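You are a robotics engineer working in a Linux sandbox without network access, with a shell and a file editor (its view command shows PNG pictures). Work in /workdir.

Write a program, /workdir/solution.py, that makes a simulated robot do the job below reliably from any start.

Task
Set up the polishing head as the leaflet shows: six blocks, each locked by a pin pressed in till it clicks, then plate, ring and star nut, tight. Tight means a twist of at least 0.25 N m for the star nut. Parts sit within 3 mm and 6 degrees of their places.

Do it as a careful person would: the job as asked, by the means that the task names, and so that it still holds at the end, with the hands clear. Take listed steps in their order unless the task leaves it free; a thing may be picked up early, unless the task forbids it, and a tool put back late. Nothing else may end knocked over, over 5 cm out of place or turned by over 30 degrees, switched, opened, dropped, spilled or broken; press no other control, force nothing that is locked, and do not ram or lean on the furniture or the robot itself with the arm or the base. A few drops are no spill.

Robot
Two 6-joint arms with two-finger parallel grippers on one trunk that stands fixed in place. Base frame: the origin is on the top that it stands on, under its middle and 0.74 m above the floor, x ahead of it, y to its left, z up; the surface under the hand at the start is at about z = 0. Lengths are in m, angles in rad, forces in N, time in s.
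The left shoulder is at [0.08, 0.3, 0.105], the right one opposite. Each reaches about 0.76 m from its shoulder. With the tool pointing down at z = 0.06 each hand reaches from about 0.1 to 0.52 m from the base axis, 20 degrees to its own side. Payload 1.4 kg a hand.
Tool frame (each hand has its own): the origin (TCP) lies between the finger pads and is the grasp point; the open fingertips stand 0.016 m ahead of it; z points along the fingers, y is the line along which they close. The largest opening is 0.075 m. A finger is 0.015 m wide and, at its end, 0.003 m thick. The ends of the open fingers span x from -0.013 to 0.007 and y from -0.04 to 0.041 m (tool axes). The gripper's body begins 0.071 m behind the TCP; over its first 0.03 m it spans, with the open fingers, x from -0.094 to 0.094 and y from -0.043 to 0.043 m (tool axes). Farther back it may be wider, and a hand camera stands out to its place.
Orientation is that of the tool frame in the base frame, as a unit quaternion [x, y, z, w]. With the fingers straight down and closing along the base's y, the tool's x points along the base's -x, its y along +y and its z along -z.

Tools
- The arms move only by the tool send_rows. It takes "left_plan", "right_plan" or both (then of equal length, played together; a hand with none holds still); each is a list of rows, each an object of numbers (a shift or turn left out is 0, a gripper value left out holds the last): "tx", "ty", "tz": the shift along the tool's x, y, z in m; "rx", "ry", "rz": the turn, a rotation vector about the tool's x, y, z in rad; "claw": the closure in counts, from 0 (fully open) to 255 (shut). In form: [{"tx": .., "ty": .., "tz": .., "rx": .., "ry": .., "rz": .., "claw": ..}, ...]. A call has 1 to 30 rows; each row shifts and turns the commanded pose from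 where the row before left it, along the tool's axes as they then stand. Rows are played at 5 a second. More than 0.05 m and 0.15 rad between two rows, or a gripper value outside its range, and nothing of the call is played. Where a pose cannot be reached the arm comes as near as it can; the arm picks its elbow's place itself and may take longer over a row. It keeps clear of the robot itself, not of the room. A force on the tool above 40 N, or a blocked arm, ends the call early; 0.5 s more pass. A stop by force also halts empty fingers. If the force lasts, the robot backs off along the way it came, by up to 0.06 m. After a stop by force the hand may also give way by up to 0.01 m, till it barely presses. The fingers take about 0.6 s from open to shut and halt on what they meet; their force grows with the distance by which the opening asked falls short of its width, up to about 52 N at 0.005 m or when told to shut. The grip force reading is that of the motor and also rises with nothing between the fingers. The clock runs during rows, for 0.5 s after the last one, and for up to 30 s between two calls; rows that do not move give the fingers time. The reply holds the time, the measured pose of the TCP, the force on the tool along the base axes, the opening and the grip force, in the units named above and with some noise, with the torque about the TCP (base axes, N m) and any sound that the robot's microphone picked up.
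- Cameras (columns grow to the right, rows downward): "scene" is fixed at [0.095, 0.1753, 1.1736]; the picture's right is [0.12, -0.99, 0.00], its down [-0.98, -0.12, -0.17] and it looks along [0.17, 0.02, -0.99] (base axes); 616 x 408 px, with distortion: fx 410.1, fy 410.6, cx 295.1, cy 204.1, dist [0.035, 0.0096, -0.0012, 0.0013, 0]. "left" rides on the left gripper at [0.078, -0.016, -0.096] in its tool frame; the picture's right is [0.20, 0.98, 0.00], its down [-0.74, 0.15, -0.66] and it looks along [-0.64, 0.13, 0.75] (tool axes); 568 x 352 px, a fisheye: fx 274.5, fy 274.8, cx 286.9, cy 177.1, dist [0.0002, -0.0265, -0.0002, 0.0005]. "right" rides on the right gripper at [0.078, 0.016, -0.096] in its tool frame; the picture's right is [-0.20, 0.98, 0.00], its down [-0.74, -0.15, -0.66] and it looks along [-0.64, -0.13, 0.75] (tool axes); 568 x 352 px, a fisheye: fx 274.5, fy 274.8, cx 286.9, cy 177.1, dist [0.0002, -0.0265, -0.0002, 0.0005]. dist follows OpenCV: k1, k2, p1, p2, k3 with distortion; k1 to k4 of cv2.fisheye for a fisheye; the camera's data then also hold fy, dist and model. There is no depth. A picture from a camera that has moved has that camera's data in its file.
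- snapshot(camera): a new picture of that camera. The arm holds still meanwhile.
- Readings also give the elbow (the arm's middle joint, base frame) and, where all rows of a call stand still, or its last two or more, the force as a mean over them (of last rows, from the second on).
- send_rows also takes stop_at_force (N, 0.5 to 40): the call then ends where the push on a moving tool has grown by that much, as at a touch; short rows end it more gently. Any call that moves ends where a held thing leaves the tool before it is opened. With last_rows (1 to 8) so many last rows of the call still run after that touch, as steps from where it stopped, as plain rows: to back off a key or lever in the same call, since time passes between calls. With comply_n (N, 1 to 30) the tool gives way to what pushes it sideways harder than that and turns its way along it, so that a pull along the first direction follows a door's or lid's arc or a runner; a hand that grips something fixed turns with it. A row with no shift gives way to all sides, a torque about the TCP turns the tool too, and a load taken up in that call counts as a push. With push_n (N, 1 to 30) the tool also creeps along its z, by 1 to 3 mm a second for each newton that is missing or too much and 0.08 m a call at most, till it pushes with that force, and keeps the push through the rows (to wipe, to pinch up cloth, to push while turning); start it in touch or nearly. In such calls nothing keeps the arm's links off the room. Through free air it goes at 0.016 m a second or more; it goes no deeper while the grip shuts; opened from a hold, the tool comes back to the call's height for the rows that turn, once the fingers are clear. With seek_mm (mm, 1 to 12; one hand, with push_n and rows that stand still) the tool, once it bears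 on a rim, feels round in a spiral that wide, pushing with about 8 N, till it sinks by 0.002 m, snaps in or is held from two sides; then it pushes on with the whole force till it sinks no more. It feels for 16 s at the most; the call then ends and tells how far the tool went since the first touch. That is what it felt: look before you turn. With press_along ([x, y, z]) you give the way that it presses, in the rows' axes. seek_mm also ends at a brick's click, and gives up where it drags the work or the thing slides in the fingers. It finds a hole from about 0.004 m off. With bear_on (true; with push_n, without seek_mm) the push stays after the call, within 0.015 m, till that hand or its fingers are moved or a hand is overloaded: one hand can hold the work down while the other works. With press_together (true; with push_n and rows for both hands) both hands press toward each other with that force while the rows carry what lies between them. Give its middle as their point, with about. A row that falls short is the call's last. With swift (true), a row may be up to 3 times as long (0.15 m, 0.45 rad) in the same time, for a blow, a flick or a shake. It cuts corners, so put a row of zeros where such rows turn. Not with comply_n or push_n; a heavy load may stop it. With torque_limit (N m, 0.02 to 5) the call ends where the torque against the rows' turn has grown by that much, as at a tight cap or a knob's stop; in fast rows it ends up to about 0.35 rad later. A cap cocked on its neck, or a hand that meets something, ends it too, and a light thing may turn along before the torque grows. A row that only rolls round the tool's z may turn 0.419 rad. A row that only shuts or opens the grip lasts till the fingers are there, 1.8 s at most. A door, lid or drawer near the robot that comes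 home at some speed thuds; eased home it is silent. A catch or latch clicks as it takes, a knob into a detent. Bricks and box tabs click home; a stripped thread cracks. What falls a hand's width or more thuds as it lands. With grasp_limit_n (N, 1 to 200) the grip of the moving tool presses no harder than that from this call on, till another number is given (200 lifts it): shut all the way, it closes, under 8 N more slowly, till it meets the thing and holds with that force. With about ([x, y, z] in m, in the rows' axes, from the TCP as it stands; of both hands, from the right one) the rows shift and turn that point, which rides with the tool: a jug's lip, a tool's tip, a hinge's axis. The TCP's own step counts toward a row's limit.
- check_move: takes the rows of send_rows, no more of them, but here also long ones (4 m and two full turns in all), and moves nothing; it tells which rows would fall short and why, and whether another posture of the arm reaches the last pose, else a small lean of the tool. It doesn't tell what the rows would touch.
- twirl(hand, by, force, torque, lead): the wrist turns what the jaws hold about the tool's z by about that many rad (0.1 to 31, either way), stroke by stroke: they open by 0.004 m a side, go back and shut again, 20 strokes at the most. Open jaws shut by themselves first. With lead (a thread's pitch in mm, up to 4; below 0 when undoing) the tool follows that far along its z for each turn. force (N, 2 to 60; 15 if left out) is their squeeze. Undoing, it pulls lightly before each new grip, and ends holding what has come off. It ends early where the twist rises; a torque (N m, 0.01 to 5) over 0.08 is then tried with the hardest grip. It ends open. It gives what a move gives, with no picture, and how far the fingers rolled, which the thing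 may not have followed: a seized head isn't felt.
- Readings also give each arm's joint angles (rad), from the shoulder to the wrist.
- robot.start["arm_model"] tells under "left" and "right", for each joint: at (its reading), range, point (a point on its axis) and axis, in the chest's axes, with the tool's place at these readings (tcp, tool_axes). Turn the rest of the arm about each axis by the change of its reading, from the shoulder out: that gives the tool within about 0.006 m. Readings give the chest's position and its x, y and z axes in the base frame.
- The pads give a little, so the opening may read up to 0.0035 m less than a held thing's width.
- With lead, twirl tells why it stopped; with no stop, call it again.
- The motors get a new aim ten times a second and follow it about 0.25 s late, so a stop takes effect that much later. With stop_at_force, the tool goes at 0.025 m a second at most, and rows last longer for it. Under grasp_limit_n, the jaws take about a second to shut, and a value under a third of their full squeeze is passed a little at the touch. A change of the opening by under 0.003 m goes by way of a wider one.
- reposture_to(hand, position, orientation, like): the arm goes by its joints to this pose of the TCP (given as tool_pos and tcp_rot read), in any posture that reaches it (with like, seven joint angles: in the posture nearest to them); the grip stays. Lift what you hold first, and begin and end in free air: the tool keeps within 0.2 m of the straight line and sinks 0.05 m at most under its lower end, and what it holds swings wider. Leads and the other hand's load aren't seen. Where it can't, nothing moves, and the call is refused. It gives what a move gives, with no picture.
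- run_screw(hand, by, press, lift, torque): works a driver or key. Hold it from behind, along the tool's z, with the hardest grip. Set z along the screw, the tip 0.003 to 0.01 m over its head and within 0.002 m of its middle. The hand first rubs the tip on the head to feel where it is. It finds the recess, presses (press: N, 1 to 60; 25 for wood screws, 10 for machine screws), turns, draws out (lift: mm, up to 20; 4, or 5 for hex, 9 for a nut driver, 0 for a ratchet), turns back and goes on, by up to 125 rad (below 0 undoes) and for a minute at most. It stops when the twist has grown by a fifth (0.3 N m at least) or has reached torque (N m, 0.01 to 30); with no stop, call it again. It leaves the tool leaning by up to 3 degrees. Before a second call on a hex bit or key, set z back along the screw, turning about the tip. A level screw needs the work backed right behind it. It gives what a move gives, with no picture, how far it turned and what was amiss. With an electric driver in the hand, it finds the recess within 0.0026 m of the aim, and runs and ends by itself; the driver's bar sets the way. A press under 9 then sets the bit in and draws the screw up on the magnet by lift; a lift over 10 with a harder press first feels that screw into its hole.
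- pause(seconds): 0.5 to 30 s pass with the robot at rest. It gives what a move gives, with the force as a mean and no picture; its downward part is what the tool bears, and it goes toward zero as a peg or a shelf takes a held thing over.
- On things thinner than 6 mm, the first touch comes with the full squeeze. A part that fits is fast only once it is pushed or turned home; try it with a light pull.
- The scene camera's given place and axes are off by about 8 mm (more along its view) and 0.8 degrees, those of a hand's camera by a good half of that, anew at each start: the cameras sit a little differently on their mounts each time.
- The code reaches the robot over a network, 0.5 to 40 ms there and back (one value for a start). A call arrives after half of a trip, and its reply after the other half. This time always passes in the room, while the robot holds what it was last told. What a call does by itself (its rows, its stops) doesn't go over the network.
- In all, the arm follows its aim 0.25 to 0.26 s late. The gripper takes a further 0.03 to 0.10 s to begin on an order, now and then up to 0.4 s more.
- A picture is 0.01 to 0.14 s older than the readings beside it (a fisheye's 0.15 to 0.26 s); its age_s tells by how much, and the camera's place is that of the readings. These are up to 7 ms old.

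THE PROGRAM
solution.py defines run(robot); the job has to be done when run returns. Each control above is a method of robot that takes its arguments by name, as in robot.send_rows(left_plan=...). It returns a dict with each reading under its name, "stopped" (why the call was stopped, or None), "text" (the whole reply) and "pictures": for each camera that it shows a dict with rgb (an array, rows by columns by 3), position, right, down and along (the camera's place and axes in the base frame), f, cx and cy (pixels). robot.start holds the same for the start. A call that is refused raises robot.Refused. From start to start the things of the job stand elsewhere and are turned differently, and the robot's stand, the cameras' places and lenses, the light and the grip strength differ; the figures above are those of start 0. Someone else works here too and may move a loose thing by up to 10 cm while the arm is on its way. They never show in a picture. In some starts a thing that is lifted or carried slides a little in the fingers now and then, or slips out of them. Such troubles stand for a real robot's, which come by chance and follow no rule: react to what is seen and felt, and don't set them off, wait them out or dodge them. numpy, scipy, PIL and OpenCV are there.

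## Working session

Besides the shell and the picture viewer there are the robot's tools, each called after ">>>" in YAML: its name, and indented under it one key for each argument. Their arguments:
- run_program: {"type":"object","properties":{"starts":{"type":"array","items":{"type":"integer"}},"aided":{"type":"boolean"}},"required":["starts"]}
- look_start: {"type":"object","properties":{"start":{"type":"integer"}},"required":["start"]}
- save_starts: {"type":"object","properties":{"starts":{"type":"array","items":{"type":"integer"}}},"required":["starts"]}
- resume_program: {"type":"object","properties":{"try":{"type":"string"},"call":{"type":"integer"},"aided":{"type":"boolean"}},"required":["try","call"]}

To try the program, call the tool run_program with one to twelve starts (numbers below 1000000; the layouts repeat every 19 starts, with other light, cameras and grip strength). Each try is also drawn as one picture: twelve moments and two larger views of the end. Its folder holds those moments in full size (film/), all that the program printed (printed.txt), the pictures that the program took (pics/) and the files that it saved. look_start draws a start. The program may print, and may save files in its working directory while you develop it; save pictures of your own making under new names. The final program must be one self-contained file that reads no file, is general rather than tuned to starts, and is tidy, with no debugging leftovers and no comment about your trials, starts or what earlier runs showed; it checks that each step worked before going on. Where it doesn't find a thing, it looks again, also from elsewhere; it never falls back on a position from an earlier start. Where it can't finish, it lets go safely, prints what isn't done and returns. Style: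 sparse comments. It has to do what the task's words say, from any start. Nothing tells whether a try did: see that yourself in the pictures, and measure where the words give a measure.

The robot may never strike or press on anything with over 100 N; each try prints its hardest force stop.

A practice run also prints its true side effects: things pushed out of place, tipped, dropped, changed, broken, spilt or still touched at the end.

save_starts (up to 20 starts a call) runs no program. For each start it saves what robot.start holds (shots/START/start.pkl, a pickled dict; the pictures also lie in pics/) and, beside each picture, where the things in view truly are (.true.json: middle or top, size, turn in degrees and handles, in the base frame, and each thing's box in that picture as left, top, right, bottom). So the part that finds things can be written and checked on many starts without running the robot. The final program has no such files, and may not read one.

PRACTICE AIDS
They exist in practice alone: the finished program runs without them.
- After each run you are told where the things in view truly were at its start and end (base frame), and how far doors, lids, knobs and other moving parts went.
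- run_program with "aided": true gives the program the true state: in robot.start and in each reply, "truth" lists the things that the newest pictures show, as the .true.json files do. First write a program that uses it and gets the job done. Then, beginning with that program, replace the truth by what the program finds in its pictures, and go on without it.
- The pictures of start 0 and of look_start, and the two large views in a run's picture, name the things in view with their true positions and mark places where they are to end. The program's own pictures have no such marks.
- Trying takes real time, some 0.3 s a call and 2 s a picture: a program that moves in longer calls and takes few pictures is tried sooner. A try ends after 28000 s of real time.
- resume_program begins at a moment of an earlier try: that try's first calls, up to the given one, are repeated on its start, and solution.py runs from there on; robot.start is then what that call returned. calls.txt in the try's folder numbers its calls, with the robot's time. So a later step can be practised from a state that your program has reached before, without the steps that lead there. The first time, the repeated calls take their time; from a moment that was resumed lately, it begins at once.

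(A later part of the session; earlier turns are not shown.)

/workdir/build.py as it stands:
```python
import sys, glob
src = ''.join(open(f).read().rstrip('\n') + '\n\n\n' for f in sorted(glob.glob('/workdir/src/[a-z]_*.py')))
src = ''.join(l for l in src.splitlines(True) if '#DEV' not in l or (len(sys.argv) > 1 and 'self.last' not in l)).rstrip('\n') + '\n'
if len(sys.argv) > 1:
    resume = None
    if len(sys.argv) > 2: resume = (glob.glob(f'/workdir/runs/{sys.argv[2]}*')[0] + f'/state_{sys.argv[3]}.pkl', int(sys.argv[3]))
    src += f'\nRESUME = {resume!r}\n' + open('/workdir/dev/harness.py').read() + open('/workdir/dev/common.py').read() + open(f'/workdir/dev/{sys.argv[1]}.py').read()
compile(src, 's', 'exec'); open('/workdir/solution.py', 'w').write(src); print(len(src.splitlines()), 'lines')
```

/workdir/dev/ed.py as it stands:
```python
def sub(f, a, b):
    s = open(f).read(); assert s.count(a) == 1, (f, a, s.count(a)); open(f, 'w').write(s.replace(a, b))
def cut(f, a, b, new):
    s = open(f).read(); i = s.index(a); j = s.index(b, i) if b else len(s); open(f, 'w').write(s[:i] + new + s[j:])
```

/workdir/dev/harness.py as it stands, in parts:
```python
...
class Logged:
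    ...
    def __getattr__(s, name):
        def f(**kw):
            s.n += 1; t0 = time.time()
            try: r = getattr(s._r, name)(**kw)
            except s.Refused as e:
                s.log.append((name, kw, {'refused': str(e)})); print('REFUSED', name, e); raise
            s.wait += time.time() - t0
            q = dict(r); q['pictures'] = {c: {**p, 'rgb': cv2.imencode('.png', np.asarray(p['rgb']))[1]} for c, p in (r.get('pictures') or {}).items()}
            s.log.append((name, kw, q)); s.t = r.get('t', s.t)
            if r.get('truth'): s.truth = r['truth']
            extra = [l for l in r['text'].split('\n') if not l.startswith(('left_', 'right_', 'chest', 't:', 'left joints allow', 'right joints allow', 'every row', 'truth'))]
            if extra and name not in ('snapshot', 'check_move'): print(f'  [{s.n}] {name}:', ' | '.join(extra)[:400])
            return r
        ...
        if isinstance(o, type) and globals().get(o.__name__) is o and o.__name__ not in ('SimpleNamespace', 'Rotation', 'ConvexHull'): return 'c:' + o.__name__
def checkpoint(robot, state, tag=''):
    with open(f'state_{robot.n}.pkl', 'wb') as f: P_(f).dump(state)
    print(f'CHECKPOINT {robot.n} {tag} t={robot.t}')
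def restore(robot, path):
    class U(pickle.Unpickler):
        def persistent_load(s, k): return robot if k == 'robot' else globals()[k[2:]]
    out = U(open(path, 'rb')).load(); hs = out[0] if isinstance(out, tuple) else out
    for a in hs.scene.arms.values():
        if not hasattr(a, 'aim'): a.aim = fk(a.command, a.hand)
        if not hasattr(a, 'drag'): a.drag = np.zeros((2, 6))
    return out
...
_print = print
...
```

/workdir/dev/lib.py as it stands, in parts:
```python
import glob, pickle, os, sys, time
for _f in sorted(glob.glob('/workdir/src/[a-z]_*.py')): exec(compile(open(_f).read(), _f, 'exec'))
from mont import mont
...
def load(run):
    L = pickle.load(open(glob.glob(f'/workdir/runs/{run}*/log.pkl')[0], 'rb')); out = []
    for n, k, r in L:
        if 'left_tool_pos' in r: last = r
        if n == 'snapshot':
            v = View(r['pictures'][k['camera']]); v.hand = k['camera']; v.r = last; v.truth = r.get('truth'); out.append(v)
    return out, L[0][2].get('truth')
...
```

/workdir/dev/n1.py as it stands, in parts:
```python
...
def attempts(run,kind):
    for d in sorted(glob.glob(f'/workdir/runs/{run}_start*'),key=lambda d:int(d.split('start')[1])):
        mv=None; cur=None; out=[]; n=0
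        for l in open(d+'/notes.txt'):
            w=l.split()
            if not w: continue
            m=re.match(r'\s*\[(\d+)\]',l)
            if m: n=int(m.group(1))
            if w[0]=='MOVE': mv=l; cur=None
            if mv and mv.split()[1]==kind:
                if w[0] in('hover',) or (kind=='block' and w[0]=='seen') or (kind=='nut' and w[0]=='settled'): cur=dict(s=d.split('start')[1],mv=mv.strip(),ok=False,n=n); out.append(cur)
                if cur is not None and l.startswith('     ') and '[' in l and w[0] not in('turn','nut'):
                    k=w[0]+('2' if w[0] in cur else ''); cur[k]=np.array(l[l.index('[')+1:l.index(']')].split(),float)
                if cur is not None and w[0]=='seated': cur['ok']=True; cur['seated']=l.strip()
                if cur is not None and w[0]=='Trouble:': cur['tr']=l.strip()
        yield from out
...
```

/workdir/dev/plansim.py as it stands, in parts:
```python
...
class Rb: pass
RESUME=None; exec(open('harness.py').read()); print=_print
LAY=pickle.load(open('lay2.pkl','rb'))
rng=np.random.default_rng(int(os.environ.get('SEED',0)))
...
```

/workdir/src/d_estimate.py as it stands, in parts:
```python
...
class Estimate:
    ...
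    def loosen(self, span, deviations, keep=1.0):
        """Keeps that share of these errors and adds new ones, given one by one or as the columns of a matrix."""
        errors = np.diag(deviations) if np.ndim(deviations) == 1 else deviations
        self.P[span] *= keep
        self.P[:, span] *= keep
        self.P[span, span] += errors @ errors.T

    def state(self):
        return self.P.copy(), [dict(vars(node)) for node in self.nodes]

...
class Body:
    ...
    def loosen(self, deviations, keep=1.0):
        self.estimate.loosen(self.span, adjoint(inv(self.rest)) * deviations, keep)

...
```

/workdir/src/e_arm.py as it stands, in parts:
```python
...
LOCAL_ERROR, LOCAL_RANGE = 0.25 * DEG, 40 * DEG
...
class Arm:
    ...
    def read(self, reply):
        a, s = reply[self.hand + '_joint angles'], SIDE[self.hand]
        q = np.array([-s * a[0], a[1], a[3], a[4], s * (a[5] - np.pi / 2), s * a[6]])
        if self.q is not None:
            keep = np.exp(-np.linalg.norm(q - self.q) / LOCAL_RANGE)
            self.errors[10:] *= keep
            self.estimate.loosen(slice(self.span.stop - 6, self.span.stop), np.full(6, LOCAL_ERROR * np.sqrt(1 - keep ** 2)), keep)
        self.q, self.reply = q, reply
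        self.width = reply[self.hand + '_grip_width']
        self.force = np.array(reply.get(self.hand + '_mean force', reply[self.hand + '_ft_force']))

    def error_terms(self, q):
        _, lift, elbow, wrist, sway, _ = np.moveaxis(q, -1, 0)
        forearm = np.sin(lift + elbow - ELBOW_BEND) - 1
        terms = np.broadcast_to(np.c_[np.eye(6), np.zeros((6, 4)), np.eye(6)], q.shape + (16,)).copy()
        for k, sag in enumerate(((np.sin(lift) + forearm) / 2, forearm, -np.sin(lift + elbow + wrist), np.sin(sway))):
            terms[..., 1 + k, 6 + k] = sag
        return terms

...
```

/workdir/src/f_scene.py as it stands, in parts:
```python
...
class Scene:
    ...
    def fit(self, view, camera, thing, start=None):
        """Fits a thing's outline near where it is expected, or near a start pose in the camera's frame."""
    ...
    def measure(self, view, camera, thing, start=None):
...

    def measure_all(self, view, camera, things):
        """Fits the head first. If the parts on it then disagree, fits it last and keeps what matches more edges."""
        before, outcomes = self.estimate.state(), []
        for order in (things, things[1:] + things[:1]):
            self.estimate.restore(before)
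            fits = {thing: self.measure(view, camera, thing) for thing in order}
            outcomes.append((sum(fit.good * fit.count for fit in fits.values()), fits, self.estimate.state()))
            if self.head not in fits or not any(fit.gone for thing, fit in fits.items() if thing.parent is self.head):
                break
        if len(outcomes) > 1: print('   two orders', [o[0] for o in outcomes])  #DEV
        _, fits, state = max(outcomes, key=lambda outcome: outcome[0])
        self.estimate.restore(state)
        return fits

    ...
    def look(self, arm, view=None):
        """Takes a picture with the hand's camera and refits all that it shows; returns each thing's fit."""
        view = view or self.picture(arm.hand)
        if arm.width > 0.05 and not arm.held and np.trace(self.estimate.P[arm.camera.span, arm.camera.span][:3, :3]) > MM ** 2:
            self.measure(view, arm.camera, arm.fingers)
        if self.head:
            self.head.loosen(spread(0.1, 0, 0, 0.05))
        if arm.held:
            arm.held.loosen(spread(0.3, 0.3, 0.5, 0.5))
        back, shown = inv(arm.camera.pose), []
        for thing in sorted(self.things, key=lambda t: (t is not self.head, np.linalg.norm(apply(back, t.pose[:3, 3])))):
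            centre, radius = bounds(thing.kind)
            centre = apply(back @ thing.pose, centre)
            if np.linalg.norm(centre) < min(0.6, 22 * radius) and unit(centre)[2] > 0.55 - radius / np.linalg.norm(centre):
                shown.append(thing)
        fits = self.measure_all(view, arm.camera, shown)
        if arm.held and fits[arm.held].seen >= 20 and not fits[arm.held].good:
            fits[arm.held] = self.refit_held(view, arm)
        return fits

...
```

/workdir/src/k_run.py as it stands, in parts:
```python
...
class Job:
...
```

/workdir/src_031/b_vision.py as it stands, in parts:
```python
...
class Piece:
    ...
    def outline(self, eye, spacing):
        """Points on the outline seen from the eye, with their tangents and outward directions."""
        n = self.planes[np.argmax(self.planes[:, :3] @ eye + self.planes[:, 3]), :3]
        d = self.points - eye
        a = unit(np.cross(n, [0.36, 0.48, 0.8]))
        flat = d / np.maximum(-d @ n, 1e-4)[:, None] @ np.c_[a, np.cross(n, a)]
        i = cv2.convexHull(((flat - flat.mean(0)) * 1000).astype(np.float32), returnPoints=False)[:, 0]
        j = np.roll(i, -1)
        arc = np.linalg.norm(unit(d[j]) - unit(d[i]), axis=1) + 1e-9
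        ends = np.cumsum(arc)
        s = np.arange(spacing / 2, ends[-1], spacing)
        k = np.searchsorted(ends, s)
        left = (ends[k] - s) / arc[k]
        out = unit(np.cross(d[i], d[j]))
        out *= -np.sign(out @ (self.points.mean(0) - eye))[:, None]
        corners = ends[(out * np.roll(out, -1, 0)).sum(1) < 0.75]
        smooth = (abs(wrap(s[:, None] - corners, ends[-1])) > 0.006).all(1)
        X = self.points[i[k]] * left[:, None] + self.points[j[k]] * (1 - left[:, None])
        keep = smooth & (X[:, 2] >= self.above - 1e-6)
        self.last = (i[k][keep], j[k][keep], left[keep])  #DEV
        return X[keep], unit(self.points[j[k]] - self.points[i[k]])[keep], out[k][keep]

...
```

```bash
cd /workdir && cat > dev/replay.py <<'EOF'
"""replay.py run checkpoint upto [first call of the log]: runs the present code on the logged replies"""
import sys, os, glob, pickle, subprocess
import numpy as np, cv2
run, cp, upto = sys.argv[1], int(sys.argv[2]), int(sys.argv[3]); first = int(sys.argv[4]) if len(sys.argv) > 4 else 0
d = glob.glob(f'/workdir/runs/{run}')[0]
src = ''.join(open(f).read() + '\n\n' for f in sorted(glob.glob('/workdir/src/[a-z]_*.py')))
src = ''.join(l for l in src.splitlines(True) if 'self.last' not in l) + 'RESUME=None\n' + open('/workdir/dev/harness.py').read().replace("def checkpoint(", "def checkpoint(*a): pass\ndef checkpoint_(") + open('/workdir/dev/common.py').read()
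os.makedirs('/tmp/replay', exist_ok=True); os.chdir('/tmp/replay'); exec(compile(src, 'solution', 'exec'))
L = pickle.load(open(d + '/log.pkl', 'rb'))
class Stop(BaseException): pass
class Fake:
    class Refused(Exception): pass
    start = L[0][2]; k = cp - first
    def __getattr__(s, name):
        def f(**kw):
            s.k += 1
            if s.k + first > upto: raise Stop()
            n, _, r = L[s.k]
            if n != name:
                _print('diverged at', s.k + first, n, name)
                j = next((j for j in range(s.k, s.k + 3) if L[j][0] == name), None)
                if j is None: s.k -= 1; j = next(j for j in range(s.k, 0, -1) if L[j][0] == name)
                else: s.k = j
                r = L[j][2]
            if 'refused' in r: raise s.Refused(r['refused'])
            return {**r, 'pictures': {c: {**p, 'rgb': cv2.imdecode(p['rgb'], -1)} for c, p in r['pictures'].items()}}
        return f
robot = Logged(Fake(), cp)
try: job = restore(robot, f'{d}/state_{cp}.pkl') if cp else Job(robot); job.run()
except Stop: pass
EOF
sed -n 5,28p runs/034_start2/notes.txt; cat dev/x23.py; timeout 300 python3 dev/replay.py 034_start2 306 343 283
```

```text
  [306] look right 0.6s he0:0.71/0 bl4:0.94/1 pi10:0.86/0 pi9:0.95/0 pi8:0.91/0 bl1:0.86/1 pl12:0.90/1 ho6:0.92/1 pi7:0.96/0 bl5:0.88/1 pi11:0.95/0 bl14:0.82/0 bl2:0.82/0
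   found pin True [ 0.13 -0.22  0.02] 18 0.68 17
CHECKPOINT 306  t=491.4
MOVE pin 306 491.4 [ 0.34 -0.36  0.  ] right 0 tilt 22 0.0178
  [309] look right 0.3s he0:0.80/1 ho6:1.00/1 pi10:0.86/1 pi9:0.89/0 pi7:0.94/1 nu13:0.90/1 pl12:1.00/0 bl1:0.76/0 ri15:0.57/0!
  [315] look right 0.2s ho6:1.00/1 pi9:0.78/1 pi10:0.74/1 pi7:0.89/1 nu13:0.93/1 pl12:0.98/1 ri15:0.58/0!
   grip miss [-0.7  1.1 -0.6  0.3 -0.2 -0. ] gap 12.0
   width 0.0163
  [320] look right 0.3s he0:0.96/0 pi7:0.78/1 bl14:1.00/1 bl1:1.00/1
  [325] look right 1.4s he0:0.99/1 bl2:0.97/0 bl14:0.85/1 bl1:0.97/2 pi7:0.62/0
     hover 531.1 [ 1.4  8.9 13.2  3.7 -1.  -0.1]
  [327] look right 0.5s he0:0.93/1 bl14:0.95/1 bl1:0.99/1 bl2:1.00/1
     seen 535.4 [-4.1 -1.   4.4 -0.1 13.   0.3]
     settled 537.3 [-3.6  1.2  4.6  0.3 12.9  0.2]
     down 538.8 [-3.7  0.4 -1.1 -0.4 12.9  0.2]
     slid 540.2 [-0.   2.  -1.6  0.2 13.3  0.1]
     upright 542.9 [ 0.2  1.2 -3.5  0.3 -0.1 -0.1]
  [332] look right 0.3s he0:0.82/4 bl2:0.24/1! bl14:0.35/2! bl1:0.97/2
     seen 542.9 [-2.9 -0.4 -2.2  0.5 -0.5  0.4]
  [334] look right 0.4s he0:0.82/1 bl2:0.25/2! bl14:0.37/2! bl1:0.99/2
     lowered 544.9 [-2.3 -0.1 -5.4  0.1  0.6  0.2]
     pressed 10 548.2 [-3.1 -1.  -6.8 -0.1  0.7  0.3]
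  [337] send_rows: heard: snap
     pressed 18 551.1 [-3.1 -0.3 -9.4  1.9  1.5  0.2]
def main(robot):
    job=restore(robot, RESUME[0]); job.hands.busy.update(job.arms); job.survey(['pin']); job.stage=2
    for _ in range(3):
        checkpoint(robot,job); job.place_next('pin')
QUIET = True
MOVE pin 306 449.7 [ 0.34 -0.36  0.  ] right 0 tilt 22 0.0178
  [309] look right 0.3s he0:0.80/1 ho6:1.00/1 pi10:0.86/1 pi9:0.89/0 pi7:0.94/1 nu13:0.90/1 pl12:1.00/0 bl1:0.76/0 ri15:0.57/0!
  [315] look right 0.4s ho6:1.00/1 pi9:0.78/1 pi10:0.74/1 pi7:0.89/1 nu13:0.93/1 pl12:0.98/1 ri15:0.58/0!
   grip miss [-0.7  1.1 -0.6  0.3 -0.2 -0. ] gap 12.0
   width 0.0163
  [320] look right 0.4s he0:0.96/0 pi7:0.78/1 bl14:1.00/1 bl1:1.00/1
  [325] look right 1.4s he0:0.99/1 bl2:0.97/0 bl14:0.85/1 bl1:0.97/2 pi7:0.62/0
     hover 531.1 [ 1.4  8.9 13.2  3.7 -1.  -0.1]
  [327] look right 0.4s he0:0.93/1 bl14:0.95/1 bl1:0.99/1 bl2:1.00/1
     seen 535.4 [-4.1 -1.   4.4 -0.1 13.   0.3]
     settled 537.3 [-3.6  1.2  4.6  0.3 12.9  0.2]
     down 538.8 [-3.7  0.4 -1.1 -0.4 12.9  0.2]
     slid 540.2 [-0.   2.  -1.6  0.2 13.3  0.1]
     upright 542.9 [ 0.2  1.2 -3.5  0.3 -0.1 -0.1]
   two orders [np.int64(179), 380]
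  [332] look right 0.8s bl2:0.98/0 bl14:0.96/2 bl1:0.95/0 he0:0.92/1
     seen 542.9 [ 0.4  1.5 -3.4  0.4 -0.  -0.1]
   two orders [np.int64(171), np.int64(172)]
  [334] look right 0.7s bl14:0.43/2! bl2:0.21/1! bl1:0.96/2 he0:0.79/2
     lowered 544.9 [ 2.1  2.5 -7.  -0.1  1.2 -0.5]
     pressed 10 548.2 [-1.3  0.8 -7.7 -0.2  1.3 -0.1]
  [337] send_rows: heard: snap
     pressed 18 551.1 [ -1.6   1.3 -10.1   1.8   2.   -0.1]
  [343] look right 0.4s he0:0.98/1 bl14:0.99/2 bl1:0.98/2
   seated pin [ 1.5  1.4 -1.   1.8 -2.  11.9] (False, 7)
MOVE pin 343 555.2 [ 0.27 -0.26  0.  ] right 4 tilt 0 0.0178
```

```bash
cd /workdir && python3 -c "
import cv2,numpy as np
a=cv2.imread('/tmp/replay/fit_0332.jpg');b=cv2.imread('/tmp/replay/fit_0334.jpg');cv2.imwrite('v/a.png',np.vstack([a,b]))"
```

```text
(no output)
```

View /workdir/v/a.png

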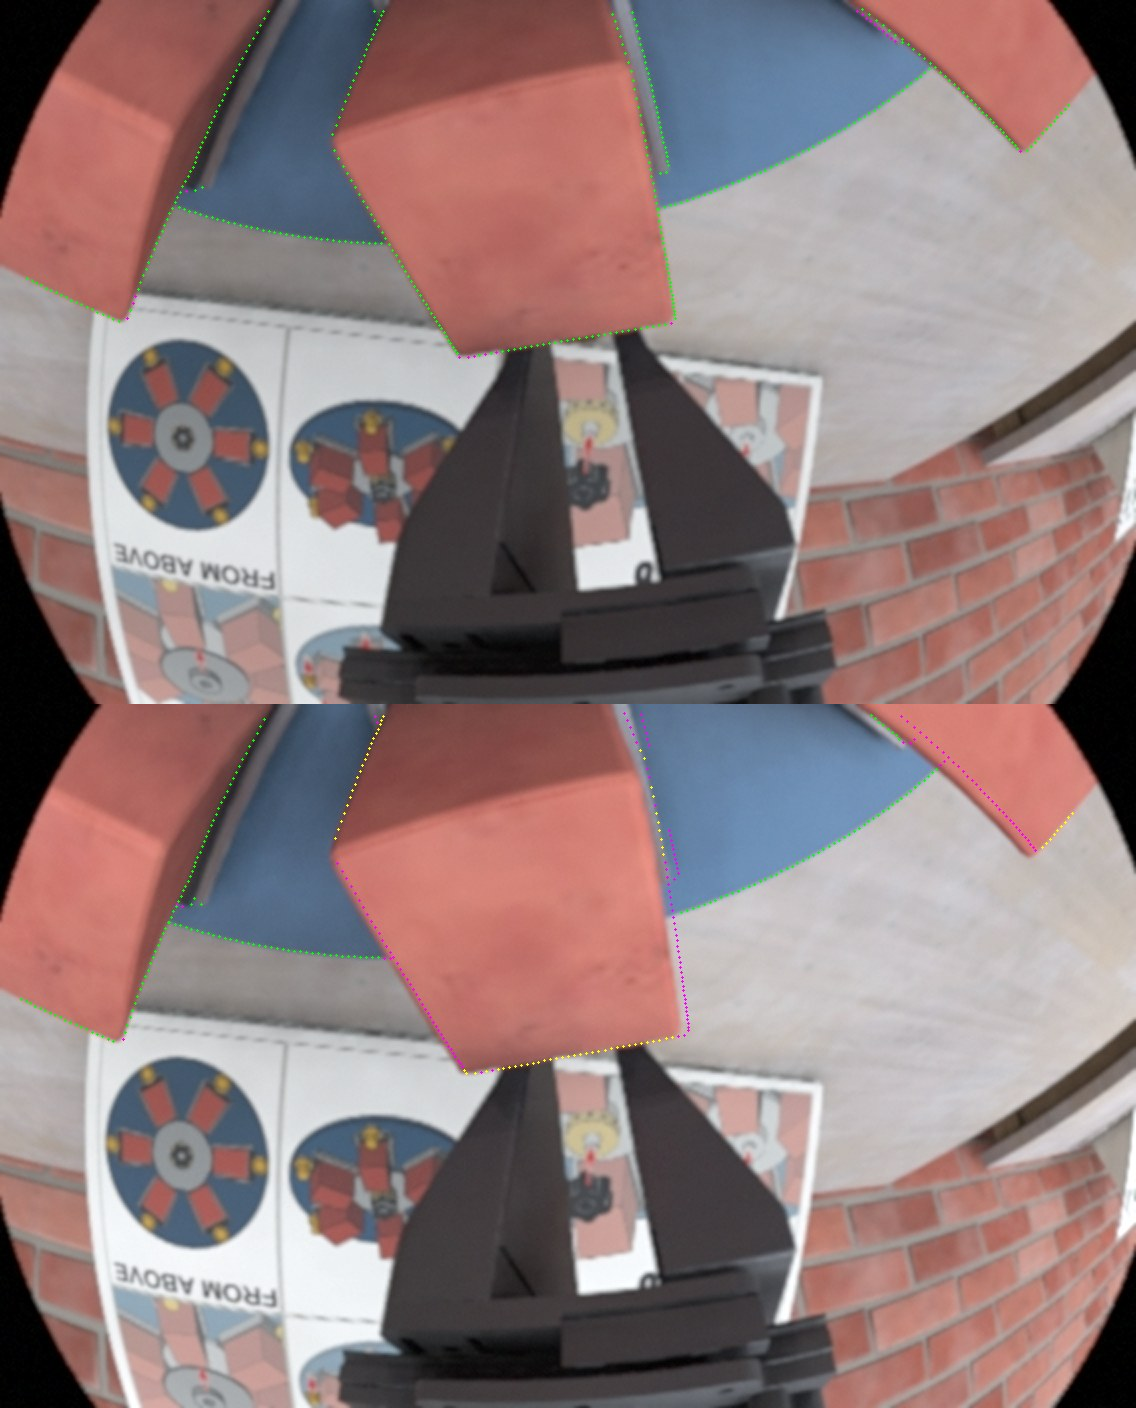

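```bash
cd /workdir && cat > /tmp/e2.py <<'EOF'
exec(open('/workdir/dev/ed.py').read())
cut('src/e_arm.py', '            keep = np.exp(-np.linalg.norm(q - self.q) / LOCAL_RANGE)\n', '        self.q, self.reply = q, reply', '''            self.stray(np.exp(-np.linalg.norm(q - self.q) / LOCAL_RANGE))
''')
sub('src/e_arm.py', '''    def error_terms(self, q):''', '''    def stray(self, keep):
        """Keeps that share of the local error and allows for a new one."""
        self.errors = np.r_[self.errors[:10], keep * self.errors[10:]]
        self.estimate.loosen(slice(self.span.stop - 6, self.span.stop), np.full(6, LOCAL_ERROR * np.sqrt(1 - keep ** 2)), keep)

    def error_terms(self, q):''')
cut('src/f_scene.py', '    def measure_all(', '        if len(outcomes) > 1', '''    def measure_all(self, view, arm, things):
        """Fits the head first. If the parts on it disagree, doubts the arm, fits them first and keeps what matches more edges."""
        before, outcomes = self.estimate.state(), []
        for order in (things, things[1:] + things[:1]):
            if outcomes:
                self.estimate.restore(before)
                arm.stray(0.7)
            fits = {thing: self.measure(view, arm.camera, thing) for thing in order}
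            outcomes.append((sum(fit.good * fit.count for fit in fits.values()), fits, self.estimate.state()))
            if self.head not in fits or not any(fit.gone for thing, fit in fits.items() if thing.parent is self.head):
                break
''')
sub('src/f_scene.py', 'self.measure_all(view, arm.camera, shown)', 'self.measure_all(view, arm, shown)')
EOF
python3 /tmp/e2.py && timeout 300 python3 dev/replay.py 034_start2 306 343 283 | tail -16; python3 build.py x20
```

```text
     settled 537.3 [-3.6  1.2  4.6  0.3 12.9  0.2]
     down 538.8 [-3.7  0.4 -1.1 -0.4 12.9  0.2]
     slid 540.2 [-0.   2.  -1.6  0.2 13.3  0.1]
     upright 542.9 [ 0.2  1.2 -3.5  0.3 -0.1 -0.1]
   two orders [np.int64(179), 382]
  [332] look right 0.7s bl2:0.98/0 bl14:0.96/2 bl1:0.97/0 he0:0.92/1
     seen 542.9 [ 0.4  1.5 -3.4  0.4 -0.  -0.1]
   two orders [np.int64(172), 394]
  [334] look right 0.6s bl14:0.97/1 bl2:0.98/1 bl1:0.97/0 he0:0.91/1
     lowered 544.9 [ 0.2  1.4 -6.4 -0.1  1.1 -0.1]
     pressed 10 548.2 [-3.1 -0.3 -7.  -0.2  1.1  0.2]
  [337] send_rows: heard: snap
     pressed 18 551.1 [-3.1  0.3 -9.6  1.8  1.9  0.2]
  [343] look right 0.4s he0:0.98/1 bl14:0.96/2 bl1:0.98/2
   seated pin [ 0.7  2.6 -0.5  1.7 -2.  12.1] (False, 6)
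MOVE pin 343 555.2 [ 0.27 -0.26  0.  ] right 4 tilt 0 0.0178
1953 lines
```

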